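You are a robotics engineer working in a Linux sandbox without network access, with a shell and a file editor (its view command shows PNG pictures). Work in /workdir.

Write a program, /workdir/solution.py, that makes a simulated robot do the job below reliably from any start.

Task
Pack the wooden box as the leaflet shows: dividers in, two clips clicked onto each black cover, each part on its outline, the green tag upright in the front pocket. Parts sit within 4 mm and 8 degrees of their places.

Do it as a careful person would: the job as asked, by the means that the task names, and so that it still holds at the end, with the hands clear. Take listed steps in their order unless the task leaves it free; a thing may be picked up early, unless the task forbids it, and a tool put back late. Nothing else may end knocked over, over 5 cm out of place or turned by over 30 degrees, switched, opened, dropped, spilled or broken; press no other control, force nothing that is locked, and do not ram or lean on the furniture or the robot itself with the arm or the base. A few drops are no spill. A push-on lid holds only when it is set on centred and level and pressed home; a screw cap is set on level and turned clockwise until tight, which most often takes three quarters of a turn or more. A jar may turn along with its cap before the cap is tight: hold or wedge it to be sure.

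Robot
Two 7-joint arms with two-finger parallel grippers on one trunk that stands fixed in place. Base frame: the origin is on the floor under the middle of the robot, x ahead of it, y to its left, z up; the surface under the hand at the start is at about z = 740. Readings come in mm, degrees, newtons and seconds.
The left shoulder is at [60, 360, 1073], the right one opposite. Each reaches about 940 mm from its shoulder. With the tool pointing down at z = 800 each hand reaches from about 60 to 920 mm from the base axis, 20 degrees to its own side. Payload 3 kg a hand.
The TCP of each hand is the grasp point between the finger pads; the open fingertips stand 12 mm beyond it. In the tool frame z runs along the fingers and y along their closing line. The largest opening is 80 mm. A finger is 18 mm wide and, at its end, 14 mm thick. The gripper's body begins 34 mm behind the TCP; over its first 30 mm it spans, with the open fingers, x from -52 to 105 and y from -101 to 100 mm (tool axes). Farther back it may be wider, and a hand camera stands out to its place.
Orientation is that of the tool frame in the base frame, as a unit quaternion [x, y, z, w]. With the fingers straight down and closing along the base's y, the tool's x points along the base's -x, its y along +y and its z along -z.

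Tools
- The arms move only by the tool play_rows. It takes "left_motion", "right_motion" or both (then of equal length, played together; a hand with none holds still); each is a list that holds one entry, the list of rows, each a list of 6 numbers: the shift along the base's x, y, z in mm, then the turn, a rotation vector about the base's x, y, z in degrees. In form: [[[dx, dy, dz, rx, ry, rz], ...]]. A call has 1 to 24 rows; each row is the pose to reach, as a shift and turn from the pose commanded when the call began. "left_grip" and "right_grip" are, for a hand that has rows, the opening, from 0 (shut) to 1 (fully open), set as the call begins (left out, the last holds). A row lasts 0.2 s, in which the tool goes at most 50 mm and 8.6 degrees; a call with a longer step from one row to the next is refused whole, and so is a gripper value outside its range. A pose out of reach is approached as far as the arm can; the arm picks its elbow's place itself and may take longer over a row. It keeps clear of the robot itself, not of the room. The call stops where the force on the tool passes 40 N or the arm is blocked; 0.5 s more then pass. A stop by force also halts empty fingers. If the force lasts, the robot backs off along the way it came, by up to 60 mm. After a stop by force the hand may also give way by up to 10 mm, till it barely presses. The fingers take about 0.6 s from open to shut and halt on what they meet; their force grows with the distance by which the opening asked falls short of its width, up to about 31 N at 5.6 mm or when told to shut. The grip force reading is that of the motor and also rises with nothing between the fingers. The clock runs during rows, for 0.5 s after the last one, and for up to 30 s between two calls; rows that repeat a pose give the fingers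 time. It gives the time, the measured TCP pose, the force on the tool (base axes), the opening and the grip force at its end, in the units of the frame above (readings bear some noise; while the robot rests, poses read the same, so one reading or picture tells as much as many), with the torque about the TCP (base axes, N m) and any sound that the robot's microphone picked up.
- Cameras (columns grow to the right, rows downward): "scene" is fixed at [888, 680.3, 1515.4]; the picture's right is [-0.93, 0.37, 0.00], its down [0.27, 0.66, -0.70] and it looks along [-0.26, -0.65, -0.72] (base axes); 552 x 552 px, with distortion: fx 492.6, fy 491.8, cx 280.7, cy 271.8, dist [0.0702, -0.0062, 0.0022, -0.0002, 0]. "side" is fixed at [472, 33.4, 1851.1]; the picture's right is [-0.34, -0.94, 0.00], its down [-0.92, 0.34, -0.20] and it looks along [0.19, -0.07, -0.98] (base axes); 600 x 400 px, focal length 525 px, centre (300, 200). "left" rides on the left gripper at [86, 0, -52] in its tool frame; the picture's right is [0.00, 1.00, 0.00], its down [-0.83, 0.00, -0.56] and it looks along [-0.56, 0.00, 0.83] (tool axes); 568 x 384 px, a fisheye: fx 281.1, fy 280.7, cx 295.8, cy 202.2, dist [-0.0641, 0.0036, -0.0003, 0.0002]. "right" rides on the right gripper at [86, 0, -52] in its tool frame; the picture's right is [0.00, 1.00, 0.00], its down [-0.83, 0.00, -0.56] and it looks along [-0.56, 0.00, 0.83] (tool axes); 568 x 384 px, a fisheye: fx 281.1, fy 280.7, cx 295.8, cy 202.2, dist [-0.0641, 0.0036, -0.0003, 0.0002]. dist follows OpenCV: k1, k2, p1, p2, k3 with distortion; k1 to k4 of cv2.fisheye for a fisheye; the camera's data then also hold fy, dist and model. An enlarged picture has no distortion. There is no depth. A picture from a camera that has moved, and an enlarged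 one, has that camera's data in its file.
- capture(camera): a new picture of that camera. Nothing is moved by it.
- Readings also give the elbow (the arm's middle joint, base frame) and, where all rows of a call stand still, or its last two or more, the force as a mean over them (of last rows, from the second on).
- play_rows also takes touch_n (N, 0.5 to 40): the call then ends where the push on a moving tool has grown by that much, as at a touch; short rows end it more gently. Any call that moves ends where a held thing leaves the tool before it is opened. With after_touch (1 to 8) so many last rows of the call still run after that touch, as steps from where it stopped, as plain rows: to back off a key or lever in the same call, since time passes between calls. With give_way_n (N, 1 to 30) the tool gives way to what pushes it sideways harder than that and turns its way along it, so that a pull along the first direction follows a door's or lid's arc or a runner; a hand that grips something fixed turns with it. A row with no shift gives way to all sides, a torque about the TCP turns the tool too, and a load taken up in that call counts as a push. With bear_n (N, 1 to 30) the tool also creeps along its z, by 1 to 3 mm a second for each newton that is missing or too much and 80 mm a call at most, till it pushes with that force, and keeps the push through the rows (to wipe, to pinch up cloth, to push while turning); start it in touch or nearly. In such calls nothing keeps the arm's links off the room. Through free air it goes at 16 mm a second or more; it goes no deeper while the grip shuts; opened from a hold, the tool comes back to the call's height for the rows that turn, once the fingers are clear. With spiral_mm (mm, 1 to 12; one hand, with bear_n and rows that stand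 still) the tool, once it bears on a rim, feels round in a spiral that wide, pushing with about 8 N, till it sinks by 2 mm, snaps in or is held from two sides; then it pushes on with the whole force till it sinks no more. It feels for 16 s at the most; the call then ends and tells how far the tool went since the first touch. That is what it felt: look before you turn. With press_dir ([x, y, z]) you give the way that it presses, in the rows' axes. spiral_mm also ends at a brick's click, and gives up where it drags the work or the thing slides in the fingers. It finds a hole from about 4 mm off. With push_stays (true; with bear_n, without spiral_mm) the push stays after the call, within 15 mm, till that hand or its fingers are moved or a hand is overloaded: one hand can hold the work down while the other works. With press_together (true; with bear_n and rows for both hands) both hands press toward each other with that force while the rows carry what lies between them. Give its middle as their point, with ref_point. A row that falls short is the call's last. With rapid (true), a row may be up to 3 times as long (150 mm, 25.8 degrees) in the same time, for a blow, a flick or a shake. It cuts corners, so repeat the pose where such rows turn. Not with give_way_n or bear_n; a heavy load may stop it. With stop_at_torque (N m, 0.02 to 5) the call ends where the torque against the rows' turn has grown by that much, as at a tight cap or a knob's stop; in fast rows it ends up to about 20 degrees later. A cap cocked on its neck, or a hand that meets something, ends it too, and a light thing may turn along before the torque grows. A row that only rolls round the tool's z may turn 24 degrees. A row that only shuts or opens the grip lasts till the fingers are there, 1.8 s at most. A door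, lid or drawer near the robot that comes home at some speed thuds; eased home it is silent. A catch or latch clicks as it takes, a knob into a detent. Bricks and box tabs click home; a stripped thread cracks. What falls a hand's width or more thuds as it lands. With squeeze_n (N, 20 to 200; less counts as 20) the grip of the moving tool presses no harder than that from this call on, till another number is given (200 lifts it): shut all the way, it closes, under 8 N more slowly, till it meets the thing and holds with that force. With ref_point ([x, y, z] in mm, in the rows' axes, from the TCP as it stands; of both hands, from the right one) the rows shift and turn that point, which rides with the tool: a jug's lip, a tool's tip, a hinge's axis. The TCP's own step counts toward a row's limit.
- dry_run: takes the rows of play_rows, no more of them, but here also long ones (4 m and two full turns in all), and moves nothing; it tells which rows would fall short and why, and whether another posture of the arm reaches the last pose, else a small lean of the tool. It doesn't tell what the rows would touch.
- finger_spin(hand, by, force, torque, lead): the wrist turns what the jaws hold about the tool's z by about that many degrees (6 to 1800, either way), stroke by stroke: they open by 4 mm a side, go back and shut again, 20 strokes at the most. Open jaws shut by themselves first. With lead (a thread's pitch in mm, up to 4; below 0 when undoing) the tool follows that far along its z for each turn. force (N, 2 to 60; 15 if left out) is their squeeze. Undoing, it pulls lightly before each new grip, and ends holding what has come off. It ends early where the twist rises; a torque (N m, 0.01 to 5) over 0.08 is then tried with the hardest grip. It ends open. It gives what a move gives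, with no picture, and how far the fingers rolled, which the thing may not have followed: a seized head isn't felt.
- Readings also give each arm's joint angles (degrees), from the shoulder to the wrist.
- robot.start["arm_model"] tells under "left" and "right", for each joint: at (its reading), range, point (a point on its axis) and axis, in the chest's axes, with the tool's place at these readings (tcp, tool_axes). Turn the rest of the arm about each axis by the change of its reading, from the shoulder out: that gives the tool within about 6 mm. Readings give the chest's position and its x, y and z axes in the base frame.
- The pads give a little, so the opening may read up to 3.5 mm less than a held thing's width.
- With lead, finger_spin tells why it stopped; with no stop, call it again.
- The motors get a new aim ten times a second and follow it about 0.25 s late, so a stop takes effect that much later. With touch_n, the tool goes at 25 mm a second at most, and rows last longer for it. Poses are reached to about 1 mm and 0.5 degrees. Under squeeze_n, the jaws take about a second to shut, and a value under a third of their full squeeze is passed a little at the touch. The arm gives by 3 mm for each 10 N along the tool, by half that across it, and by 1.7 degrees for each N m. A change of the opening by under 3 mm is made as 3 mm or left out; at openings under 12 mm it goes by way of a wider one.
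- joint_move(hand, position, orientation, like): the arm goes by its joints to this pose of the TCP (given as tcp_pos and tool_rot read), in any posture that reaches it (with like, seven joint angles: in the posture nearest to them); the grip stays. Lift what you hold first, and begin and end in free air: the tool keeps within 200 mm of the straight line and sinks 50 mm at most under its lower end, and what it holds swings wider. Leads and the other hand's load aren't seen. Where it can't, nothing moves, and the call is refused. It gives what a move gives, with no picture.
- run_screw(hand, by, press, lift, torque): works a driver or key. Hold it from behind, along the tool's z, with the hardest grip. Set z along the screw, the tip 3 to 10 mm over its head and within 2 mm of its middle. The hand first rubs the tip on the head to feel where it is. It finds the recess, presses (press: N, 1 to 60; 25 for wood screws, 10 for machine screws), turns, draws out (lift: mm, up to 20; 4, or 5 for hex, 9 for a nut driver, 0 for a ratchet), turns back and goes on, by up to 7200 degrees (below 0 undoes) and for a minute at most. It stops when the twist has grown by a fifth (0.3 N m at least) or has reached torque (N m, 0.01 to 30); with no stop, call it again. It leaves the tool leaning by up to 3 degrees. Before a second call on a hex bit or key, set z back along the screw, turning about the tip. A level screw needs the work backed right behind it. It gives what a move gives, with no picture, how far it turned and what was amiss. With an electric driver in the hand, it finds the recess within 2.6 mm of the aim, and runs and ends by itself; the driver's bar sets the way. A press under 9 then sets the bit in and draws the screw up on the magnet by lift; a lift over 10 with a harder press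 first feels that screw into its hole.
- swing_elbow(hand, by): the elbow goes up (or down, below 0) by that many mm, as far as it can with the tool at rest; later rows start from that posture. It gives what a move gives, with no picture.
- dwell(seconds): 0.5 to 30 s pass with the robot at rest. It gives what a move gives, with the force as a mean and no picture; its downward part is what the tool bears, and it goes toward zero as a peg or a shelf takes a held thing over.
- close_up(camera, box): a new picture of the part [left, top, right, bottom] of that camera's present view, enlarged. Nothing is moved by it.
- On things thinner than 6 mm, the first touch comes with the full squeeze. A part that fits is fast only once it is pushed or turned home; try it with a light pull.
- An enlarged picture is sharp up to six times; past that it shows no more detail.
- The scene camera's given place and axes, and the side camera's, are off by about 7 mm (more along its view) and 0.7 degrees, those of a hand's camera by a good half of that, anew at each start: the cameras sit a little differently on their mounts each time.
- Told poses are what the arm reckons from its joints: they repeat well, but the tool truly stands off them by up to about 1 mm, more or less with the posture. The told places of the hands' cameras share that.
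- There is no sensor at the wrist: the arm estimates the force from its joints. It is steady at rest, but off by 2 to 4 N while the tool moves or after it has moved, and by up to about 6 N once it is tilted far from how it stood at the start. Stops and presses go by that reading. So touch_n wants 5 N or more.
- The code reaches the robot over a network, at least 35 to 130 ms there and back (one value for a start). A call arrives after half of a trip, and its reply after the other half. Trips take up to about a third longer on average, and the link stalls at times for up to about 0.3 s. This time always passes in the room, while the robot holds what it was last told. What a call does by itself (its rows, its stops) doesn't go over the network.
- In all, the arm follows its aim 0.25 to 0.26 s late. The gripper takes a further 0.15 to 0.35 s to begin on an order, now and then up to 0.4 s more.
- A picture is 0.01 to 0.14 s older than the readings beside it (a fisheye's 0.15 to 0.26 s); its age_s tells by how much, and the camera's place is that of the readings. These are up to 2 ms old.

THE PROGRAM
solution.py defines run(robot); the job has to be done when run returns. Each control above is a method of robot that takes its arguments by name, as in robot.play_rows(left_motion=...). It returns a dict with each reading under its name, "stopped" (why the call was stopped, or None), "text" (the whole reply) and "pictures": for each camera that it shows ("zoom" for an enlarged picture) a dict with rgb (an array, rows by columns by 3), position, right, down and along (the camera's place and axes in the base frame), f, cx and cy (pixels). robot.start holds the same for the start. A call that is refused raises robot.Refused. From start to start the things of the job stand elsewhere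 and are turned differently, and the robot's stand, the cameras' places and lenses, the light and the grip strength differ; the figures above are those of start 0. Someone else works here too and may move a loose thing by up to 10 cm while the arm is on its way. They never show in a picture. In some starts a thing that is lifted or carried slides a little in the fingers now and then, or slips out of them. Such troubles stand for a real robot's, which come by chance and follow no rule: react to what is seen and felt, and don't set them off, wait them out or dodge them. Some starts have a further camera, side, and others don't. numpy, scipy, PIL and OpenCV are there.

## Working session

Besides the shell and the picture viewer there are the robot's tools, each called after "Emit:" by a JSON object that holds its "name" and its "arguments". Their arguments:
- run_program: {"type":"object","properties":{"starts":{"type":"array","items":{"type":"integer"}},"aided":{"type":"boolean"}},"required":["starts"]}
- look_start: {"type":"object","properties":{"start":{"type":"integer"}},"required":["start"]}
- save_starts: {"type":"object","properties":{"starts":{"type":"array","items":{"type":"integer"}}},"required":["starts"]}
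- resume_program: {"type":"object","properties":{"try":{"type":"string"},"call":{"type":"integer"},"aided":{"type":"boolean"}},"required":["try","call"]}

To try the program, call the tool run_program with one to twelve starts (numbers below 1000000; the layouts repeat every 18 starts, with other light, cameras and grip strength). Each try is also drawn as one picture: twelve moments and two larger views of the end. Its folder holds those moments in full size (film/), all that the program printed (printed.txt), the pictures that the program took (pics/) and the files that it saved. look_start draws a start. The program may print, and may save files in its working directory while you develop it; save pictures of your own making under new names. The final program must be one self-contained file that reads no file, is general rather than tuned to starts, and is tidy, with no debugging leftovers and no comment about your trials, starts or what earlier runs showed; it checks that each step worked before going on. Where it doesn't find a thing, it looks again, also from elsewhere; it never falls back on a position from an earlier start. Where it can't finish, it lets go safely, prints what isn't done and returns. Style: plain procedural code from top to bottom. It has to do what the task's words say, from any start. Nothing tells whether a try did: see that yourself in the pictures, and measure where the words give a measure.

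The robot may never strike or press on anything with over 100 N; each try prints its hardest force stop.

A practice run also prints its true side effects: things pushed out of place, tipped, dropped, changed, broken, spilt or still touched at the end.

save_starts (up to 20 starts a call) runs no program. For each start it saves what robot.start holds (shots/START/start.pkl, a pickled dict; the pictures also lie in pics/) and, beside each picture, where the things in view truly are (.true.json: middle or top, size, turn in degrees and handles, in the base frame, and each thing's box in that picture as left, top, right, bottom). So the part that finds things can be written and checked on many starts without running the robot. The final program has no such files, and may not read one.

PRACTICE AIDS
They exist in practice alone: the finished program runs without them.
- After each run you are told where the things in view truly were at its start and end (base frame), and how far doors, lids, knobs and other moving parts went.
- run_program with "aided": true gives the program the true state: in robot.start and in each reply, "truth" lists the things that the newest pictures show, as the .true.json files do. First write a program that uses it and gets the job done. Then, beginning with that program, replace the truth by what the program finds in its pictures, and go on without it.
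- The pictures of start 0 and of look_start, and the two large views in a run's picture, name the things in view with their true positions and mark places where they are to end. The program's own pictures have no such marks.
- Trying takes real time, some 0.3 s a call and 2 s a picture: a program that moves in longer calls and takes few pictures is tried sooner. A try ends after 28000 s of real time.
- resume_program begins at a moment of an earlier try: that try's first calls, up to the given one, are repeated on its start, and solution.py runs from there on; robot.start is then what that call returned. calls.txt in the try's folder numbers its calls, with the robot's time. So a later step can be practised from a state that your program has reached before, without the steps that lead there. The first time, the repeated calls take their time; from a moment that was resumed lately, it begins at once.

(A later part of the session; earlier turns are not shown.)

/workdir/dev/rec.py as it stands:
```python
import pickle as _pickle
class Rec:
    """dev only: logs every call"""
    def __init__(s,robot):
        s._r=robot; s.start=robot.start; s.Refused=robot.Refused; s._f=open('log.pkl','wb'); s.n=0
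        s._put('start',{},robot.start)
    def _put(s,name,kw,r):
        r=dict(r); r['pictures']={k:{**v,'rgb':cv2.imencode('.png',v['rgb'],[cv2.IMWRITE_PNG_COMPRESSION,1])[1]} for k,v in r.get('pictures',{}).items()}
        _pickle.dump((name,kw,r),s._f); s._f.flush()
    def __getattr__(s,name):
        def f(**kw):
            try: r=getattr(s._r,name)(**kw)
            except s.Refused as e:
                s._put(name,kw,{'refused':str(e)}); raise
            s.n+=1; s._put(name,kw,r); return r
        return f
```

```bash
cd /workdir; cat src/00_head.py src/05_pose.py src/10_arm.py src/20_see.py
```

```text
"""Packs the trim set into the wooden box in the order of the leaflet. Lengths in mm, angles in degrees."""
import cv2
import numpy as np
from scipy import ndimage
from scipy.optimize import least_squares
from scipy.spatial.transform import Rotation

SIDE = {"left": 1, "right": -1}
OTHER = {"left": "right", "right": "left"}
ARM_LENGTH = 719.0
DOWN = np.diag([-1.0, 1.0, -1.0])
TABLE = 740.0
TOTE = 76.0
LEAFLET_SLOPE = 1.25
MAP_LOW, MAP_HIGH, MAP_PITCH = (200.0, -850.0), (1150.0, 850.0), 3.0

# The box in its own frame: the origin is the middle of its floor and the pocket is toward -y.
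FLOOR = 10.0
RIM = 48.0
BOX_INNER = (141.0, 108.0)
BOX_SEAM = (146.0, 113.0)
BOX_OUTER = (152.0, 119.0)
COLUMN = {"cover": -96.0, "cup": 0.0, "bezel": 96.0}
ROWS = (-55.0, 55.0)
CROSS_SLOTS = (-48.0, 48.0)
POCKET = (85.0, -122.5, 10.0)

# The things in their own frames: the origin is the middle of the foot.
SIZE = {kind: np.array(size, float) for kind, size in dict(
    long=(290, 4, 46), short=(224, 4, 46), tag=(60, 4, 64),
    cover=(42, 96, 15), bezel=(44, 96, 17), cup=(43, 95, 30), clip=(20, 20, 24)).items()}
COUNT = dict(long=1, short=2, tag=1, cover=2, bezel=2, cup=2, clip=4)
PLATES = ("long", "short", "tag")
RACK_FOOT = 6.0
RACK_BARS = (-73.0, 73.0)
SOCKETS = (-24.0, 24.0)
SOCKET_DEPTH = 8.9

ANY, DARK, LIGHT, LINE = 0, 1, -1, 2

S = {}


class Stuck(Exception):
    """The job can't go on."""


# ------------------------------------------------------------------ poses

def framed(p, axes):
    pose = np.eye(4)
    pose[:3, :3], pose[:3, 3] = axes, p
    return pose


def pose_at(p, yaw=0.0):
    return framed(p, Rotation.from_euler("z", yaw, degrees=True).as_matrix())


def tool_at(p, yaw, pitch=0.0, roll=0.0):
    """The tool pointing down, its camera behind it as seen along `yaw`, leaning ahead by `pitch`."""
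    return framed(p, Rotation.from_euler("ZYX", [yaw, -pitch, roll], degrees=True).as_matrix() @ DOWN)


def nudge(change):
    """The pose for a shift and a rotation vector."""
    return framed(change[:3], Rotation.from_rotvec(change[3:], degrees=True).as_matrix())


def change_of(start, end):
    """The shift and rotation vector, in the base's axes, from one pose to another."""
    return np.r_[end[:3, 3] - start[:3, 3], Rotation.from_matrix(end[:3, :3] @ start[:3, :3].T).as_rotvec(degrees=True)]


def shifted(pose, by):
    return framed(pose[:3, 3] + by, pose[:3, :3])


def raised(pose, by):
    return shifted(pose, [0, 0, by])


def placed(pose, points):
    return np.asarray(points, float) @ pose[:3, :3].T + pose[:3, 3]


def within(pose, points):
    return (np.asarray(points, float) - pose[:3, 3]) @ pose[:3, :3]


def yaw_of(pose):
    return np.degrees(np.arctan2(pose[1, 0], pose[0, 0]))


def tilt_of(pose):
    return np.degrees(np.arccos(min(1.0, pose[2, 2])))


def wrap(angle, period=360.0):
    return (angle + period / 2) % period - period / 2


def corners_of(kind):
    x, y, z = SIZE[kind] / [2, 2, 1]
    return np.array([(a, b, c) for a in (-x, x) for b in (-y, y) for c in (0, z)])


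# ------------------------------------------------------------------ moving the arms

def tool_pose(hand):
    return framed(S["read"][hand + "_tcp_pos"], Rotation.from_quat(S["read"][hand + "_tool_rot"]).as_matrix())


def width(hand):
    return S["read"][hand + "_width"]


def push(hand):
    return S["read"][hand + "_contact_force"][2]


def bearing(hand, p):
    """The direction of p as seen from the hand's shoulder."""
    d = np.asarray(p)[:2] - S["shoulder"][hand][:2]
    return np.degrees(np.arctan2(d[1], d[0]))


def easy_yaw(hand, p):
    """The yaw that puts the last joint in the middle of its range."""
    return bearing(hand, p) - SIDE[hand] * 50


def angles(hand, pose):
    """Yaw, pitch and roll of a tool pose; the yaw is the whole turn that the wrist would take."""
    yaw, pitch, roll = Rotation.from_matrix(pose[:3, :3] @ DOWN).as_euler("ZYX", degrees=True)
    middle = easy_yaw(hand, pose[:3, 3])
    return np.array([middle + wrap(yaw - middle), -pitch, roll])


def reach_left(hand, pose):
    """How far the arm could still stretch at this tool pose."""
    d = S["shoulder"][hand] - placed(pose, [0, 0, -207])
    height = d @ pose[:3, 2]
    return ARM_LENGTH - np.hypot(np.linalg.norm(d - height * pose[:3, 2]) - 88, height)


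def in_reach(hand, pose):
    """The pose, drawn back toward the shoulder if the arm is too short for it."""
    back = -pose_at([0, 0, 0], bearing(hand, pose[:3, 3]))[:3, 0]
    for _ in range(200):
        if reach_left(hand, pose) < 3:
            pose = shifted(pose, 2 * back)
    return pose


def between(hand, start, end, step):
    """Tool poses along the straight way from one pose to another, easing in and out."""
    a, b = np.r_[start[:3, 3], angles(hand, start)], np.r_[end[:3, 3], angles(hand, end)]
    count = int(max(1, np.ceil(np.linalg.norm((b - a)[:3]) / step), np.ceil(np.linalg.norm((b - a)[3:]) / 7)))
    shares = np.arange(1, count + 1) / count
    if count >= 4:
        shares = np.r_[(0.4 + np.arange(count) * (count - 0.8) / (count - 1)) / count, 1.0]
    return [tool_at(q[:3], *q[3:]) for q in a + np.outer(shares, b - a)]


def play(hand, poses, **options):
    """Play tool poses as rows; False if the arm was stopped or fell short."""
    for first in range(0, len(poses), 24):
        part = poses[first:first + 24]
        rows = np.round([change_of(S["aim"][hand], pose) for pose in part], 3).tolist()
        S["read"] = S["robot"].play_rows(**{hand + "_motion": [rows]}, **options)
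        S["heard"] += S["read"].get("heard", "")
        if S["read"]["stopped"] or "out of reach" in S["read"]["text"]:
            note("stop", hand, S["read"]["stopped"], tool_pose(hand)[:3, 3], "for", part[-1][:3, 3], S["read"][hand + "_joint angles"])
            S["aim"][hand] = tool_pose(hand)
            return False
        S["aim"][hand] = part[-1]
    return True


def move(hand, pose, step=35.0, rest=0, **options):
    """Go straight to a pose, `step` mm a row at the most, then hold still for `rest` rows."""
    return play(hand, between(hand, S["aim"][hand], pose, step) + [pose] * rest, **options)


def set_grip(hand, opening):
    play(hand, [S["aim"][hand]], **{hand + "_grip": opening / 80})


def trimmed(hand, pose):
    """The pose to command so that the tool, which lags its aim a little, comes to `pose`."""
    lag = change_of(tool_pose(hand), S["aim"][hand])
    return framed(pose[:3, 3] + lag[:3], nudge(lag)[:3, :3] @ pose[:3, :3])


def settle(hand, pose):
    """Bring the measured tool pose onto a nearby pose."""
    for _ in range(3):
        miss = change_of(tool_pose(hand), pose)
        if np.abs(miss[:3]).max() > 0.2 or np.abs(miss[3:]).max() > 0.2:
            move(hand, trimmed(hand, pose), step=8, rest=1)


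def lower(hand, pose, step=2.0):
    """Go down to a pose slowly and stop at a touch; gives how far above it the tool ended."""
    goal = trimmed(hand, pose)
    if not move(hand, goal, step=step, touch_n=8):
        move(hand, goal, step=1.0, touch_n=8)
    return tool_pose(hand)[2, 3] - pose[2, 3]


# ------------------------------------------------------------------ pictures

def told_camera(picture):
    u, _, v = np.linalg.svd(np.array([picture["right"], picture["down"], picture["along"]]).T)
    return framed(picture["position"], u @ v)


def view_of(hand, picture):
    """A picture with the pose of the tool that took it and the blocks (fingers, body) in its way."""
    axes = told_camera(picture)[:3, :3] @ S["told mount"][hand][:3, :3].T
    half = width(hand) / 2
    blocks = [((-28, -105, -80), (28, 105, -33))]
    for side in (-1, 1):
        for depth, near, far, low, high in ((10, 0, 16, -8, 13), (11, 3, 28, -24, -6), (13, 9, 45, -36, -18)):
            ys = sorted([side * (half + near), side * (half + far)])
            blocks.append(((-depth, ys[0], low), (depth, ys[1], high)))
    return dict(picture, hand=hand, tool=framed(tool_pose(hand)[:3, 3], axes), blocks=blocks, colour=picture["rgb"].astype(np.float32))


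def look(hand, at=None, span=None):
    """Take a picture; with `at` and `span`, enlarged to that many mm round that point."""
    if at is None:
        return view_of(hand, S["robot"].capture(camera=hand)["pictures"][hand])
    whole = view_of(hand, S["lens"][hand])
    whole["tool"] = tool_pose(hand)
    rows, columns = whole["rgb"].shape[:2]
    half = np.clip(whole["f"] * span / 2 / np.linalg.norm(eye(whole) - at), 40, rows / 2 - 2)
    middle = np.clip(project(whole, at), half + 1, np.array([columns, rows]) - half - 1)
    box = [int(v) for v in (*(middle - half), *(middle + half))]
    return view_of(hand, S["robot"].close_up(camera=hand, box=box)["pictures"]["zoom"])


def past(view, kind, held):
    """The same view, with a thing at the pose `held` in the hand also in its way."""
    corners = placed(held, corners_of(kind))
    return dict(view, blocks=view["blocks"] + [(corners.min(0) - 2, corners.max(0) + 2)])


def camera(view):
    return view["tool"] @ S["mount"][view["hand"]]


def eye(view):
    return camera(view)[:3, 3]


def project(view, points):
    q = within(camera(view), points)
    if view.get("model") == "fisheye":
        radius = np.hypot(q[..., 0], q[..., 1]) + 1e-9
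        angle = np.arctan2(radius, q[..., 2])
        scale = angle * np.polyval([*view["dist"][::-1], 1], angle ** 2) / radius
    else:
        scale = 1 / np.maximum(q[..., 2], 1e-3)
    return q[..., :2] * scale[..., None] * [view["f"], view.get("fy", view["f"])] + [view["cx"], view["cy"]]


def blocked(start, points, low, high):
    """Whether the sight lines from `start` to the points pass through the block low..high."""
    along = points - start
    along = np.where(np.abs(along) < 1e-9, 1e-9, along)
    a, b = (np.asarray(low) - start) / along, (np.asarray(high) - start) / along
    enter, leave = np.minimum(a, b).max(-1), np.maximum(a, b).min(-1)
    return (enter < leave) & (enter < 1) & (leave > 0)


def cell_of(points):
    """A number for the compartment, wall or outside that points of the box's frame lie over."""
    x, y = points[..., 0], points[..., 1]
    inner = (np.abs(x) < BOX_INNER[0] - 1) & (np.abs(y) < BOX_INNER[1] - 1)
    outer = (np.abs(x) < BOX_OUTER[0] + 1) & (np.abs(y) < BOX_OUTER[1] + 1)
    cell = 0
    for slot in S["walls"]:
        cell = 3 * cell + np.digitize(within(slot, points)[..., 1], [-3, 3])
    return np.where(inner, cell, np.where(outer, -1, -2))


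def sees(view, points):
    """Which points are in the picture and not behind the hand or the walls of the box."""
    rows, columns = view["rgb"].shape[:2]
    u = project(view, points)
    seen = (u > 4).all(-1) & (u < [columns - 5, rows - 5]).all(-1)
    q = within(camera(view), points)
    seen &= q[..., 2] > 0.5 * np.linalg.norm(q, axis=-1)
    start, ends = within(view["tool"], eye(view)), within(view["tool"], points[seen])
    clear = ~np.any([blocked(start, ends, low, high) for low, high in view["blocks"]], axis=0)
    if S["box"] is not None:
        start, ends = within(S["box"], eye(view)), within(S["box"], points[seen])
        share = np.clip((RIM - 3 - ends[:, 2]) / (start[2] - ends[:, 2]), 0, 1)
        clear &= cell_of(ends) == cell_of(ends + (start - ends) * share[:, None])
    seen[seen] = clear
    return seen


def sample(image, pixels):
    flat = pixels.reshape(len(pixels), -1, 2).astype(np.float32)
    values = cv2.remap(image, flat, None, cv2.INTER_LINEAR, borderMode=cv2.BORDER_REPLICATE)
    return values.reshape(pixels.shape[:-1] + image.shape[2:])


def grid(low, high, pitch):
    """Ground points from low to high; rows run along y and columns along x."""
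    return np.stack(np.meshgrid(np.arange(low[0], high[0], pitch), np.arange(low[1], high[1], pitch)), -1)


def from_above(view, ground, z):
    """The picture laid on the level z, and how sharp it is there (0 where it shows nothing)."""
    points = np.dstack([ground, np.full(ground.shape[:2], z)])
    rays = eye(view) - points
    sharp = rays[..., 2] / np.linalg.norm(rays, axis=-1) ** 2 * 250
    coarse = sees(view, points[::3, ::3]).astype(np.uint8)
    seen = cv2.erode(coarse, np.ones((3, 3))).repeat(3, 0).repeat(3, 1)[:len(points), :points.shape[1]]
    return sample(view["colour"], project(view, points)), (seen * sharp ** 2).astype(np.float32)
```

```bash
cd /workdir; cat src/30_fit.py src/40_find.py
```

```text
# ------------------------------------------------------------------ edge models of the things
# An edge sample is a row of: point, direction (outside on its right) and how it looks.

def strokes(corners, looks, gap=4.0):
    corners = np.asarray(corners, float)
    steps = np.diff(corners, axis=0)
    lengths = np.linalg.norm(steps, axis=1) + 1e-9
    marks = np.r_[0, np.cumsum(lengths)]
    count = max(1, round(marks[-1] / gap))
    at = (np.arange(count) + 0.5) * marks[-1] / count
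    k = np.searchsorted(marks, at) - 1
    along = steps[k] / lengths[k, None]
    return np.c_[corners[k] + along * (at - marks[k])[:, None], along, np.full(count, looks)]


def ring(half_x, half_y, radius, z, looks, middle=(0, 0), gap=4.0):
    """Samples along a level rectangle with round corners."""
    corners = [(middle[0] + sx * (half_x - radius) + radius * np.cos(a),
                middle[1] + sy * (half_y - radius) + radius * np.sin(a), z)
               for k, (sx, sy) in enumerate(((1, 1), (-1, 1), (-1, -1), (1, -1)))
               for a in np.linspace(k, k + 1, 10) * np.pi / 2]
    return strokes(corners + corners[:1], looks, gap)


def facing(edges, seen_from):
    """For each sample of a ring, the tangent of the angle by which its wall faces the eye."""
    to_eye = seen_from - edges[:, :3]
    return (to_eye[:, 0] * edges[:, 4] - to_eye[:, 1] * edges[:, 3]) / np.abs(to_eye[:, 2])


def plate_edges(kind, seen_from):
    """The outline of a standing plate and both edges of its top."""
    x, y, z = SIZE[kind] / [2, 2, 1]
    gap = x / 18
    rows = [ring(x, y, 0, z, ANY, gap=gap)]
    for end in (-1, 1):
        for face in (-1, 1):
            shown = (seen_from[0] * end > x), (seen_from[1] * face > y)
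            if shown[0] != shown[1]:
                rows.append(strokes([(end * x, face * y, z - 30), (end * x, face * y, z - 2)], ANY, 2.0))
        rows.append(strokes([(end * x, -1.0, z), (end * x, 1.0, z)], ANY, 0.5))
    return np.vstack(rows)


def clip_edges(seen_from):
    flange = ring(9.8, 9.8, 9.8, 6.0, LIGHT, gap=1.6)
    ray = seen_from - flange[:, :3]
    passing = [np.linalg.norm((flange[:, :3] + ray * ((z - 6) / ray[:, 2:]))[:, :2], axis=1) for z in (9, 13, 17, 21)]
    rows = [flange[np.min(passing, axis=0) > 7], ring(3, 3, 3, 24, LIGHT, gap=1.6)]
    if np.hypot(*seen_from[:2]) > 0.5 * seen_from[2]:
        across = np.array([-seen_from[1], seen_from[0], 0]) / np.hypot(*seen_from[:2]) * 5.9
        rows += [strokes([side * across + [0, 0, 14], side * across + [0, 0, 20]], ANY, 1.2) for side in (-1, 1)]
    return np.vstack(rows)


def edges_of(kind, seen_from):
    """The edges that a thing shows to an eye at `seen_from`, both in the thing's frame."""
    if kind == "box":
        rows = [ring(*BOX_SEAM, 0, RIM, LINE, gap=8), ring(*BOX_INNER, 0, RIM, ANY, gap=12), ring(*BOX_OUTER, 0, RIM, ANY, gap=12)]
        return np.vstack(rows + [ring(22.3, 47.3, 4, 0, LINE, spot, 6) for spot in S["bare"]])
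    if kind == "cover":
        top, foot = ring(21, 47.75, 9, 14.5, DARK, gap=2.5), ring(21, 47.75, 9, 1.5, DARK, gap=2.5)
        return np.vstack([top[facing(top, seen_from) <= 0], foot[facing(foot, seen_from) > 0]])
    if kind == "cup":
        return np.vstack([ring(21.25, 47.25, 13, 30, ANY, gap=3), ring(17.75, 43.75, 9.5, 30, DARK, gap=3)])
    if kind == "bezel":
        return np.vstack([ring(21.5, 47.5, 0, 17, ANY, gap=3)] + [ring(14.5, 17.5, 0, 17, ANY, (0, y), 3) for y in (-21, 21)])
    return clip_edges(seen_from) if kind == "clip" else plate_edges(kind, seen_from)


# ------------------------------------------------------------------ fitting the models to pictures

def edge_strengths(view, pixels, across, looks, unit, steps):
    """Edge strength at half units along the normal through each pixel, `steps` to either side."""
    along = across[:, ::-1] * [1, -1]
    offsets = np.arange(-steps - 8, steps + 9) / 2
    spots = (pixels[:, None, None] + unit[:, None, None, None] * (
        across[:, None, None] * offsets[:, None, None] + along[:, None, None] * np.arange(-2, 3)[:, None]))
    colour = sample(view["colour"], spots).mean(2)
    level = ndimage.uniform_filter1d(colour.mean(2), 33, axis=1, mode="wrap") + 15
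    slope = ndimage.gaussian_filter1d(colour, 1.8, axis=1, order=1) * 4.5
    dip = ndimage.gaussian_filter1d(colour.mean(2), 2.4, axis=1, order=2) * 17
    looks = looks[:, None]
    strength = np.select([looks == ANY, looks == LINE], [np.sqrt((slope ** 2).mean(2)), dip], slope.mean(2) * looks)
    return np.maximum(strength / level, 0)[:, 8:-8]


def align(kind, pose, views, spread, frame=None, mount_spread=np.zeros(6), search=True):
    """Move a pose by about `spread` (mm and degrees in `frame`) till the model lies on the pictures.

    With `mount_spread` the camera's seat on the hand is fitted too. Gives the pose, the share of the
    visible edges that were found and the share of the model that was visible."""
    frame = pose if frame is None else frame
    hand, spread = views[0]["hand"], np.r_[spread, mount_spread]
    mount, scales, back = S["mount"][hand], np.diag(spread)[spread > 0], np.linalg.inv(frame) @ pose

    def moved(x):
        S["mount"][hand] = mount @ nudge((x @ scales)[6:])
        return frame @ nudge((x @ scales)[:6]) @ back

    x, dice = np.zeros(len(scales)), np.random.default_rng(0).normal(size=(2000, len(scales)))
    for wide in (True, False, False, False)[0 if search else 1:]:
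        slopes, strengths, total = [], [], 0
        for view in views:
            now = moved(x)
            edges = edges_of(kind, within(now, eye(view)))
            total += len(edges)
            edges = edges[sees(view, placed(now, edges[:, :3]))]
            if len(edges) == 0:
                continue
            points = placed(now, edges[:, :3])
            pixels = project(view, points)
            along = project(view, placed(now, edges[:, :3] + 0.05 * edges[:, 3:6])) - pixels
            across = along[:, ::-1] * [-1, 1] / (np.linalg.norm(along, axis=1)[:, None] + 1e-9)
            unit = np.maximum(1, view["f"] / np.linalg.norm(points - eye(view), axis=1) / 2.5)
            steps = 90 if wide else 8
            strengths.append(edge_strengths(view, pixels, across, edges[:, 6], unit, steps))
            shifts = [project(view, placed(moved(x + 0.01 * e), edges[:, :3])) - pixels for e in np.eye(len(x))]
            slopes.append(np.einsum("kni,ni->nk", shifts, across) * 200 / unit[:, None])
        if sum(map(len, slopes)) < 8:
            return moved(0 * x), 0.0, 0.0
        slopes, strengths = np.vstack(slopes), np.vstack(strengths)
        scores, each = strengths / (strengths + 0.12), np.arange(len(slopes))
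        if wide:
            typical, parents = np.median(np.linalg.norm(slopes, axis=1)), x[None]
            for share in (1, 0.3, 0.15, 0.07, 0.03):
                soft = ndimage.gaussian_filter1d(scores, max(0.5, share * typical / 10), axis=1)
                trials = np.vstack([parents, parents[np.arange(len(dice)) % len(parents)] + share * dice])
                index = np.clip(np.rint(trials @ slopes.T).astype(int) + steps, 0, 2 * steps)
                ranks = np.argsort(0.002 * (trials ** 2).sum(1) - soft[each, index].mean(1))
                parents = trials[ranks[:int(2 + 60 * share)]]
            x = parents[0]
            continue
        middle = strengths[:, 1:-1]
        peaks = (middle >= strengths[:, :-2]) & (middle > strengths[:, 2:])
        k = np.argmax(peaks * scores[:, 1:-1] * np.exp(-(np.arange(1 - steps, steps) / 5) ** 2), axis=1) + 1
        a, b, c = strengths[each, k - 1], strengths[each, k], strengths[each, k + 1]
        found = peaks[each, k - 1] & (b > 0.03)
        offsets = k - steps + found * (a - c) / np.minimum(2 * (a - 2 * b + c), -1e-9)
        change = 0 * x
        for _ in range(6):
            miss = offsets - slopes @ change
            weights = found * scores[each, k] / (1 + (miss / 1.2) ** 2) * 0.3
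            change = np.linalg.solve(slopes.T * weights @ slopes + np.eye(len(x)), slopes.T * weights @ offsets - x)
        x = x + change
    clear = np.clip((b - strengths.mean(1)) / 0.05, 0, 1) * (b > 0.7 * strengths.max(1))
    return moved(x), np.mean(found * (np.abs(miss) < 2) * clear), len(slopes) / total


# ------------------------------------------------------------------ finding things

def tints(view, colour):
    """Brightness, warmth (red over blue) and greenness of colours, as logarithms against the table."""
    c = np.log(colour + 6) - S["grey"][view["hand"]]
    return c.mean(-1), c[..., 0] - c[..., 2], c[..., 1] - c[..., 0]


def table_grey(views):
    """The colour that one camera gives the bare table."""
    ground, colours = grid((300, -600), (880, 600), 10), []
    for view in views:
        colour, sharp = from_above(view, ground, TABLE)
        colours.append(np.log(colour[sharp > 0.05] + 6))
    colours = np.vstack(colours)
    return np.median(colours[np.abs(colours[:, 0] - colours[:, 2]) < 0.35], axis=0)


def voted(views, ground, z, test):
    """For each spot on the level z, the share of the views that show a colour which passes the test."""
    passed, total = 0, 1e-4
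    for view in views:
        colour, sharp = from_above(view, ground, z)
        passed = passed + sharp * test(*tints(view, cv2.blur(colour, (2, 2))))
        total = total + sharp
    return passed / total


def edge_field(views, ground, z):
    """Edge directions on the level z as doubled angles, averaged over the views."""
    field, total = np.zeros(ground.shape, np.float32), 1e-4
    for view in views:
        colour, sharp = from_above(view, ground, z)
        colour = cv2.GaussianBlur(colour, (0, 0), 0.7)
        gx, gy = cv2.Sobel(colour, -1, 1, 0) / 4, cv2.Sobel(colour, -1, 0, 1) / 4
        xx, yy, xy = (gx * gx).mean(2), (gy * gy).mean(2), (gx * gy).mean(2)
        weight = sharp ** 1.5 / (xx + yy + (0.07 * (cv2.blur(colour.mean(2), (5, 5)) + 15)) ** 2)
        field += np.dstack([xx - yy, 2 * xy]) * weight[..., None]
        total = total + sharp ** 1.5
    return field / np.atleast_3d(total)


def matches(maps, ground, points, weights, yaws, count, apart):
    """The best (score, x, y, yaw) for points with weights(yaw) laid on the maps."""
    pitch = ground[0, 1, 0] - ground[0, 0, 0]
    half = int(np.linalg.norm(points, axis=1).max() / pitch) + 2
    best, best_yaw = np.full(ground.shape[:2], -9.0, np.float32), np.zeros(ground.shape[:2])
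    for yaw in yaws:
        cells = np.rint(points @ pose_at([0, 0, 0], yaw)[:2, :2].T / pitch).astype(int) + half
        kernel = np.zeros((2 * half + 1, 2 * half + 1, maps.shape[2]), np.float32)
        np.add.at(kernel, (cells[:, 1], cells[:, 0]), weights(yaw))
        score = sum(cv2.filter2D(maps[..., k], -1, kernel[..., k], borderType=cv2.BORDER_CONSTANT) for k in range(maps.shape[2]))
        best_yaw[score > best] = yaw
        best = np.maximum(best, score)
    found = []
    for _ in range(count):
        k = np.unravel_index(np.argmax(best), best.shape)
        found.append((best[k], *ground[k], best_yaw[k]))
        best[np.linalg.norm(ground - ground[k], axis=2) < apart] = -9
    return found


def rough_box(views, low, high):
    """Where a wood-coloured rim of the box's size stands."""
    ground = grid(low, high, 4.0)
    wood = voted(views, ground, TABLE + FLOOR + RIM, lambda light, warm, green: (warm > 0.28) & (light > -1.1))
    bands = [ring(BOX_OUTER[0] + out, BOX_OUTER[1] + out, 0, 0, ANY)[:, :2] for out in (-12, -5, 5, 12)]
    weights = np.concatenate([np.full(len(band), sign / len(band)) for band, sign in zip(bands, (0.5, 0.5, -0.5, -0.5))])
    _, x, y, yaw = matches(np.atleast_3d(wood).astype(np.float32), ground, np.vstack(bands), lambda yaw: weights[:, None],
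                           np.arange(0, 180, 2.0), 1, 1)[0]
    return pose_at([x, y, TABLE + FLOOR], yaw)


def calibrate(views):
    """Fit one hand camera's seat, and the box, to views of the empty box from different sides."""
    hand, start = views[0]["hand"], S["box"]
    seen = []
    for view in views:
        pose, _, _ = align("box", start, [view], [9, 9, 7, 0, 0, 2])
        pose, quality, _ = align("box", pose, [view], [2, 2, 2, 0.5, 0.5, 0.5])
        if quality > 0.7:
            seen.append((view, np.linalg.inv(camera(view)) @ pose))
    if len(seen) < 3:
        return False
    told, corners = S["mount"][hand], [(x, y, 0) for x in (-100, 100) for y in (-80, 80)]

    def misfit(x):
        box = start @ pose_at([x[0], x[1], 0], x[2])
        misses = [placed(view["tool"] @ told @ nudge(x[3:]) @ pose, corners) - placed(box, corners) for view, pose in seen]
        return np.r_[np.ravel(misses), x[3:6] / 10, x[6:] / 0.7]

    x = least_squares(misfit, np.zeros(9)).x
    S["mount"][hand], S["box"] = told @ nudge(x[3:]), start @ pose_at([x[0], x[1], 0], x[2])
    S["box"], quality, _ = align("box", S["box"], [view for view, _ in seen], [2, 2, 0, 0, 0, 0.3],
                                 mount_spread=[2, 2, 2, 0.3, 0.3, 0.3], search=False)
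    return quality > 0.7


def label_match(box, views):
    """How well the words on the box's floor read as they should with the box this way round."""
    total = 0.0
    for kind, x in COLUMN.items():
        word = cv2.putText(np.zeros((80, 300), np.uint8), kind.upper(), (5, 65), cv2.FONT_HERSHEY_SIMPLEX, 2, 255, 7)
        left, top, wide, high = cv2.boundingRect(word)
        half = 6.5 if kind == "cup" else 4.2
        for y in ROWS:
            ground = grid((x - 19, y - half), (x + 19, y + half), 0.5)[::-1]
            points = placed(box, np.dstack([ground, np.zeros(ground.shape[:2])]))
            ink = cv2.resize(word[top:top + high, left:left + wide], ground.shape[1::-1], interpolation=cv2.INTER_AREA)
            for view in views:
                if sees(view, points).all():
                    total -= np.corrcoef(ink.ravel(), sample(view["colour"], project(view, points)).mean(2).ravel())[0, 1]
    return total


def colours_at(views, pose, spots):
    """Brightness, warmth and greenness of those spots of a thing that the views show."""
    points = placed(pose, spots)
    rows = [np.array(tints(view, sample(view["colour"], project(view, points)[None])[0]))[:, sees(view, points)] for view in views]
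    return np.hstack(rows)


def coloured(kind, light, warm, green):
    """Whether a colour can belong to a thing of this kind."""
    if kind in PLATES:
        return (green > 0.2) & (warm > -0.4) if kind == "tag" else (warm > 0.2) & (green < -0.1)
    return (np.abs(warm + 0.02) < 0.17) & (np.abs(green) < 0.12)


def right_colour(kind, pose, views):
    """Whether a thing at this pose has the colour of its kind and stands out as it should."""
    x, y, z = SIZE[kind] / [2, 2, 1]
    if kind == "clip":
        spots = ring(1.5, 1.5, 1.5, z, ANY, gap=1.5)
    elif kind in PLATES:
        spots = strokes([(2 - x, 0, z - 1), (x - 2, 0, z - 1)], ANY)
    else:
        spots = ring(x - (5 if kind == "cover" else 2.5), y - 4, 9, z, ANY)
    own = colours_at(views, pose, spots[:, :3])
    around = colours_at(views, pose, ring(x + 9, y + 9, 9, z / 2, ANY)[:, :3])
    if own.shape[1] == 0 or around.shape[1] == 0:
        return False
    low, high = dict(cover=(-9, -0.95), cup=(-0.6, 0.35), bezel=(-0.6, 9), clip=(0.1, 9)).get(kind, (-9, 9))
    return coloured(kind, *np.median(own, axis=1)) and low < np.median(own[0]) - np.percentile(around[0], 60) < high


def best_views(views, p, count):
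    """The views that show the point p from nearest above."""
    near = [view for view in views if sees(view, np.array([p]))[0]]
    return sorted(near, key=lambda view: np.linalg.norm((eye(view) - p) * [1.5, 1.5, 1]))[:count]


def covers(pose, half, points):
    """Which ground points lie in the rectangle of half sizes `half` round a pose."""
    return (np.abs((points[..., :2] - pose[:2, 3]) @ pose_at([0, 0, 0], yaw_of(pose))[:2, :2]) < half[:2]).all(-1)


def find(kind, views, low, high, foot, others):
    """Upright things of a kind that stand at the height `foot` clear of `others`: poses, the best first."""
    level = 6.0 if kind == "clip" else SIZE[kind][2]
    edges = edges_of(kind, np.array([0, 0, 1e4]))
    edges = edges[np.abs(edges[:, 2] - level) < 1]
    ground = grid(low, high, 1.5 if kind == "clip" else 2.0)
    taken = height_at(S["room"], ground) > 0
    for pose, half in others:
        taken |= covers(pose, half, ground)
    colour = voted(views, ground, foot + level - (8 if kind in PLATES else 0), lambda *tint: coloured(kind, *tint))
    maps = np.dstack([edge_field(views, ground, foot + level), cv2.dilate(colour, np.ones((3, 3)))]).astype(np.float32) * ~taken[..., None]
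    doubled = 2 * np.arctan2(edges[:, 4], edges[:, 3])
    beyond = np.array([(side * (SIZE[kind][0] / 2 + d), 0) for side in (-1, 1) for d in (10, 16, 22, 28) if kind in PLATES]).reshape(-1, 2)

    def weights(yaw):
        angles = doubled + np.radians(2 * yaw)
        return np.vstack([np.c_[-np.cos(angles), -np.sin(angles), np.ones(len(edges))] / len(edges), np.tile([0, 0, -0.05], (len(beyond), 1))])

    yaws = [0] if kind == "clip" else np.arange(0, 180, 1.5 if SIZE[kind][0] > 200 else 5.0)
    found = []
    for score, x, y, yaw in matches(maps, ground, np.vstack([edges[:, :2], beyond]), weights, yaws, 8, 18):
        near = best_views(views, [x, y, foot + level], 2)
        if score > 1.3 and near:
            spread = [8 if kind in PLATES else 2.5, 2.5, 0, 0, 0, 0 if kind == "clip" else 150 / SIZE[kind].max()]
            fits = [align(kind, pose_at([x, y, foot], yaw), [view], spread) for view in near]
            pose, quality, _ = max(fits, key=lambda fit: fit[1] * fit[2])
            if score + quality > 2 and right_colour(kind, pose, near):
                found.append((2 * score + quality, pose))
    return [pose for _, pose in sorted(found, key=lambda candidate: -candidate[0])]


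# ------------------------------------------------------------------ what stands in the way

def height_at(heights, points):
    cells = np.rint((points[..., :2] - MAP_LOW) / MAP_PITCH).astype(int)
    return heights[np.clip(cells[..., 1], 0, heights.shape[0] - 1), np.clip(cells[..., 0], 0, heights.shape[1] - 1)]


def map_room(views):
    """Heights over the table of the blue totes and of the leaflet, which leans away from the robot."""
    ground = grid(MAP_LOW, MAP_HIGH, MAP_PITCH)
    low, high = (ndimage.binary_opening(voted(views, ground, z, lambda light, warm, green: warm < -0.3) > 0.75, iterations=2)
                 for z in (TABLE, TABLE + TOTE))
    heights = TOTE * (ndimage.binary_dilation(low, iterations=5) & ndimage.binary_dilation(high))
    paper = voted(views, ground, TABLE, lambda light, warm, green: (green < -0.025) & (light > 0) & (warm < 0.22)) > 0.4
    labels, count = ndimage.label(ndimage.binary_opening(ndimage.binary_closing(paper, iterations=3), iterations=2))
    if count:
        sheet = labels == 1 + np.argmax(np.bincount(labels.ravel())[1:])
        hull = cv2.fillConvexPoly(np.zeros(sheet.shape, np.uint8), cv2.convexHull(cv2.findNonZero(sheet.astype(np.uint8))), 1)
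        depth = np.cumsum(np.maximum.accumulate(ndimage.binary_dilation(hull, iterations=2), axis=1), axis=1)
        heights = np.maximum(heights, depth * MAP_PITCH * LEAFLET_SLOPE)
    return heights
```

```bash
cd /workdir; cat src/50_plan.py; cat src/70_run.py dev/devtail.py dev/build.py
```

```text
# ------------------------------------------------------------------ choosing how to hold a thing

def grip(tips, yaw, before, after, span, lean, cost=0, hold=0):
    """A way to hold a thing: fingertips and tool yaw in its frame, the openings used, the lean allowed."""
    return dict(tips=np.array(tips, float), yaw=yaw, before=before, after=after, span=span, lean=lean, cost=cost, hold=hold)


GRIPS = {
    "long": [grip((0, 0, 32), 0, 30, 20, 4, 16)],
    "short": [grip((-30, 0, 32), 0, 30, 20, 4, 16)],
    "tag": [grip((0, 0, 49), yaw, 76, 72, 60, 24) for yaw in (-90, 90)]
           + [grip((0, 0, 46), yaw, 26, 20, 4, 24, cost=25) for yaw in (0, 180)],
    "cover": [grip((0, 0, 7), 90, 0, 0, 11.5, 8, hold=20), grip((0, 0, 4), 90, 58, 54, 42, 38, cost=20)],
    "cup": [grip((0, 0, 19.5), 90, 60, 46.5, 42, 38)]
           + [grip((0, 45, 18), yaw, 18, 14, 3.5, 38, cost=40) for yaw in (0, 180)],
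    "bezel": [grip((0, 0, 7), 0, 22, 16, 5, 16), grip((0, 0, 4), 90, 60, 56, 43, 38, cost=20)],
    "clip": [grip((0, 0, 8.5), 0, 28, 22, 12, 16)],
}


def tool_on(way, pitch, roll=0):
    """The tool's pose in the frame of the thing that it holds."""
    axes = tool_at([0, 0, 0], way["yaw"], pitch, roll)[:3, :3]
    return framed(way["tips"] + [0, 0, 5 + 6 * abs(np.sin(np.radians(pitch)))] - 7 * axes[:, 2], axes)


def twins(kind, pose):
    """The poses in which a thing looks and fits the same."""
    return [pose @ pose_at([0, 0, 0], yaw) for yaw in np.arange(0, 360, dict(clip=15, tag=360).get(kind, 180))]


def lattice(low, high, gap=4.0):
    axes = [np.linspace(a, b, int(np.ceil(abs(b - a) / gap)) + 1) for a, b in zip(low, high)]
    return np.stack(np.meshgrid(*axes), -1).reshape(-1, 3)


BODY = np.vstack([lattice((-24, -101, -35.5), (24, 101, -35.5), 6), lattice((-32, -101, -50), (32, 101, -50), 12),
                  lattice((-52, -28, -46), (-30, 28, -46), 7), lattice((70, -20, -42), (105, 20, -42), 7),
                  lattice((-55, -55, -110), (110, 55, -110), 22), lattice((-65, -65, -190), (65, 65, -190), 26)])


def finger_points(opening):
    profile = [(0, 12), (4, 12), (8, 12), (11, 12), (14.5, 12), (14.5, 3), (14.5, -6), (17.5, -10.5), (20.5, -15), (23.5, -19.5),
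               (26.5, -24), (32, -29), (38, -33)]
    return np.array([(x, side * (opening / 2 + y), z) for y, z in profile for x in (-9, -4.5, 0, 4.5, 9) for side in (-1, 1)])


def block_of(thing):
    """An upright block round a thing: its pose, half sizes and top."""
    flat = pose_at(placed(thing["pose"], [0, 0, SIZE[thing["kind"]][2] / 2]) * [1, 1, 0], yaw_of(thing["pose"]))
    corners = within(flat, placed(thing["pose"], corners_of(thing["kind"])))
    return flat, np.abs(corners[:, :2]).max(0), corners[:, 2].max()


def obstacles(but=None):
    """Upright blocks for the box, the holders and every thing except one."""
    if S["box"] is None:
        return []
    box, floor = S["box"], S["box"][2, 3]
    (inner_x, inner_y), (outer_x, outer_y) = BOX_INNER, BOX_OUTER
    parts = [((0, 0), (outer_x, outer_y), 0), (POCKET[:2], (34, 6), 33)]
    for side in (-1, 1):
        parts += [((side * (inner_x + outer_x) / 2, 0), ((outer_x - inner_x) / 2, outer_y), RIM),
                  ((0, side * (inner_y + outer_y) / 2), (outer_x, (outer_y - inner_y) / 2), RIM),
                  ((side * (outer_x + 6), 0), (7, 65), RIM - 8)]
    blocks = [(box @ pose_at([*middle, 0]), np.array(half), floor + top) for middle, half, top in parts]
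    return blocks + S["holders"] + [block_of(thing) for thing in S["things"] if thing is not but]


def gap_to(points, blocks):
    """The least distance from points to the blocks."""
    gap = np.inf
    for pose, half, top in blocks:
        near = points[points[:, 2] < top + 30]
        if len(near):
            local = np.abs((near[:, :2] - pose[:2, 3]) @ pose[:2, :2]) - half
            gap = min(gap, np.maximum(local.max(1), near[:, 2] - top).min())
    return gap


def room_gap(points):
    return (points[:, 2] - TABLE - height_at(S["room"], points)).min()


def strain(hand, tool, opening, blocks, own):
    """How awkward a tool pose is; infinite if it is out of reach or the hand would touch something."""
    reach, twist = reach_left(hand, tool), abs(angles(hand, tool)[0] - easy_yaw(hand, tool[:3, 3]))
    inward = 410 - np.linalg.norm((placed(tool, [0, 0, -207]) - S["shoulder"][hand])[:2])
    if reach < 3 or twist > 140 or inward > 90:
        return np.inf
    body, fingers = placed(tool, BODY), placed(tool, finger_points(opening))
    gap = min(gap_to(body, blocks + [own]), gap_to(fingers, blocks), room_gap(body) - 3, room_gap(fingers) + 0.5, 25)
    return np.inf if gap < 1 else 40 / gap + 80 / reach + max(0, twist - 90) / 5 + max(0, inward) / 4


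def easiest(hand, kind, pose, way, pitch, opening, blocks, rolls=(0,)):
    """The least awkward tool pose that holds a thing standing at `pose` in this way: cost, thing's pose, roll."""
    own, best = block_of(dict(kind=kind, pose=pose)), (np.inf, None, 0)
    for roll in rolls:
        for twin in twins(kind, pose):
            if 1.5 * abs(roll) < best[0]:
                cost = 1.5 * abs(roll) + strain(hand, twin @ tool_on(way, pitch, roll), opening, blocks, own)
                best = min(best, (cost, twin, roll), key=lambda option: option[0])
    return best


def holds_at(kind, pose, blocks, picking):
    """For each hand, grip and pitch that works at a pose, the easiest tool pose there."""
    found = {}
    for hand in SIDE:
        for k, way in enumerate(GRIPS[kind]):
            rolls = (0, -5, 5, -9, 9, -13, 13) if picking and kind in COLUMN else (0,)
            for pitch in (p for p in (0, -8, 8, -16, 16, -24, 24, -31, 31, -38, 38) if abs(p) <= way["lean"]):
                option = easiest(hand, kind, pose, way, pitch, way["before" if picking else "after"], blocks, rolls)
                if np.isfinite(option[0]):
                    found[hand, k, pitch] = option
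    return found


def base_cost(kind, key):
    return GRIPS[kind][key[1]]["cost"] + abs(key[2]) * (3 if kind == "clip" else 1)


def resting_places(thing, blocks):
    """Poses at which a thing can be set down for a new grip, the nearest to it and the box first."""
    kind = thing["kind"]
    if kind in PLATES:
        spots = [slot @ pose_at([x, 0, 0], yaw) for slot in S["rack"] for x in (RACK_BARS if kind == "tag" else [0]) for yaw in (0, 180)
                 if not any(covers(slot, np.array([150, 10]), other["pose"][:3, 3]) for other in S["things"] if other is not thing)]
    else:
        spots = []
        for x, y in grid((400, -480), (720, 500), 40).reshape(-1, 2):
            around = lattice((x - 70, y - 70, TABLE + 5), (x + 70, y + 70, TABLE + 5), 10)
            if room_gap(around) > 0 and gap_to(around, blocks) > 0:
                spots += [pose_at([x, y, TABLE], yaw) for yaw in ([0] if kind == "clip" else range(0, 180, 30))]
    return sorted(spots, key=lambda spot: np.linalg.norm((spot - thing["pose"])[:2, 3]) + np.linalg.norm((spot - S["box"])[:2, 3]))


def first_resting_place(thing, keys, onward, blocks):
    """The nearest resting place that one of the holds `keys` gets to and one of `onward` takes it from."""
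    kind = thing["kind"]

    def works(key, spot, opening):
        way = GRIPS[kind][key[1]]
        cost, twin, _ = easiest(key[0], kind, spot, way, key[2], way[opening], blocks)
        return twin if cost < 18 else None

    for spot in resting_places(thing, blocks):
        if any(works(key, spot, "before") is not None for key in onward[:3]):
            for key in keys[:3]:
                twin = works(key, spot, "after")
                if twin is not None:
                    return key, twin
    return None


def plan(things, goal):
    """Choose a thing and how to carry it: straight to the goal, or else to a place where it can be taken anew."""
    kind, best = things[0]["kind"], None
    for thing in things:
        blocks = obstacles(but=thing)
        picks, puts = holds_at(kind, thing["pose"], blocks, True), holds_at(kind, goal, blocks, False)
        options = [(base_cost(kind, key) + picks[key][0] + puts[key][0], key, puts[key][1], True) for key in picks if key in puts]
        if picks and puts and min((option[0] for option in options), default=np.inf) > 70:
            keys, onward = (sorted(holds, key=lambda key: base_cost(kind, key) + holds[key][0]) for holds in (picks, puts))
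            relay = first_resting_place(thing, keys, onward, blocks)
            if relay:
                cost = base_cost(kind, relay[0]) + picks[relay[0]][0] + base_cost(kind, onward[0]) + puts[onward[0]][0]
                options.append((cost + 40, *relay, False))
        for cost, key, end, direct in options:
            if best is None or cost < best["cost"]:
                best = dict(cost=cost, thing=thing, hand=key[0], way=GRIPS[kind][key[1]], pitch=key[2], start=picks[key][1],
                            roll=picks[key][2], end=end, direct=direct)
    return best


# ------------------------------------------------------------------ the job

def begin(robot):
    start = robot.start
    S.clear()
    S.update(robot=robot, read=start, heard="", box=None, walls=[], things=[], holders=[], rack=[], carried=None,
             held=dict.fromkeys(SIDE), bare=[(x, y) for x in COLUMN.values() for y in ROWS],
             room=np.zeros(grid(MAP_LOW, MAP_HIGH, MAP_PITCH).shape[:2]))
    S["aim"] = {hand: tool_pose(hand) for hand in SIDE}
    S["shoulder"] = {hand: np.array(start["arm_model"][hand]["point"][0]) + start["chest position"] for hand in SIDE}
    S["lens"] = {hand: start["pictures"][hand] for hand in SIDE}
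    S["told mount"] = {hand: np.linalg.inv(tool_pose(hand)) @ told_camera(S["lens"][hand]) for hand in SIDE}
    S["mount"] = dict(S["told mount"])


def run(robot):
    begin(robot)
    try:
        survey()
        pack("long", pose_at([0, 0, 0]))
        for x in CROSS_SLOTS:
            pack("short", pose_at([x, 0, 0], 90))
        for cover in [pack("cover", pose_at([COLUMN["cover"], y, 0])) for y in ROWS]:
            for socket in SOCKETS:
                seat = np.linalg.inv(S["box"]) @ cover["pose"] @ pose_at([0, socket, SOCKET_DEPTH])
                pack("clip", seat, cover, socket)
        for kind in ("cup", "bezel"):
            for y in ROWS:
                pack(kind, pose_at([COLUMN[kind], y, 0]))
        pack("tag", pose_at(POCKET))
        for hand in SIDE:
            use(hand)
    except Stuck as reason:
        print("Not done:", reason)

# ---- dev only
_N=[0]; _out=[None]
def note(*a,pic=None,quiet=False):
    def f(v):
        if isinstance(v,np.ndarray): return '['+' '.join('%.1f'%x for x in v.ravel())+']'
        if isinstance(v,(float,np.floating)): return '%.2f'%v
        return str(v)
    n=getattr(S.get('robot'),'n',0)
    line='#%d '%n+' '.join(f(v) for v in a)
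    if _out[0] is None: _out[0]=open('notes.txt','w')
    _out[0].write(line+'\n'); _out[0].flush()
    if pic:
        view,kind,pose=pic; im=view['rgb'].copy(); e=edges_of(kind,within(pose,eye(view))); P=placed(pose,e[:,:3]); P=P[sees(view,P)]
        for u in project(view,P): cv2.circle(im,tuple(np.rint(u*16).astype(int).tolist()),14,(255,0,0),-1,cv2.LINE_AA,4)
        cv2.putText(im,line[:70],(2,14),0,0.45,(255,255,0)); cv2.imwrite('o%04d_%s.jpg'%(n,a[0].replace(' ','')),im[...,::-1])
_run=run
def run(robot):
    _out[0]=None
    robot=Rec(robot)
    try: _run(robot)
    finally:
        S2={k:v for k,v in S.items() if k not in('robot','lens','read')}
        _pickle.dump(S2,open('state.pkl','wb'))
import glob,sys,re,ast
src=''.join(open(f).read() for f in sorted(glob.glob('/workdir/src/*.py')))
if len(sys.argv)>1 and sys.argv[1]=='final':
    tree=ast.parse(src); lines=src.split('\n'); drop=set()
    for n in ast.walk(tree):
        if isinstance(n,ast.If) and not n.orelse and all(isinstance(b,ast.Expr) and isinstance(b.value,ast.Call) and getattr(b.value.func,'id','')=='note' for b in n.body): drop|=set(range(n.lineno-1,n.end_lineno))
        if isinstance(n,ast.Expr) and isinstance(n.value,ast.Call) and getattr(n.value.func,'id','')=='note': drop|=set(range(n.lineno-1,n.end_lineno))
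    src='\n'.join(l for i,l in enumerate(lines) if i not in drop)
else:
    src+=open('/workdir/dev/rec.py').read()+open('/workdir/dev/devtail.py').read()
ast.parse(src); open('/workdir/solution.py','w').write(src); print(len(src.split('\n')),'lines')
```

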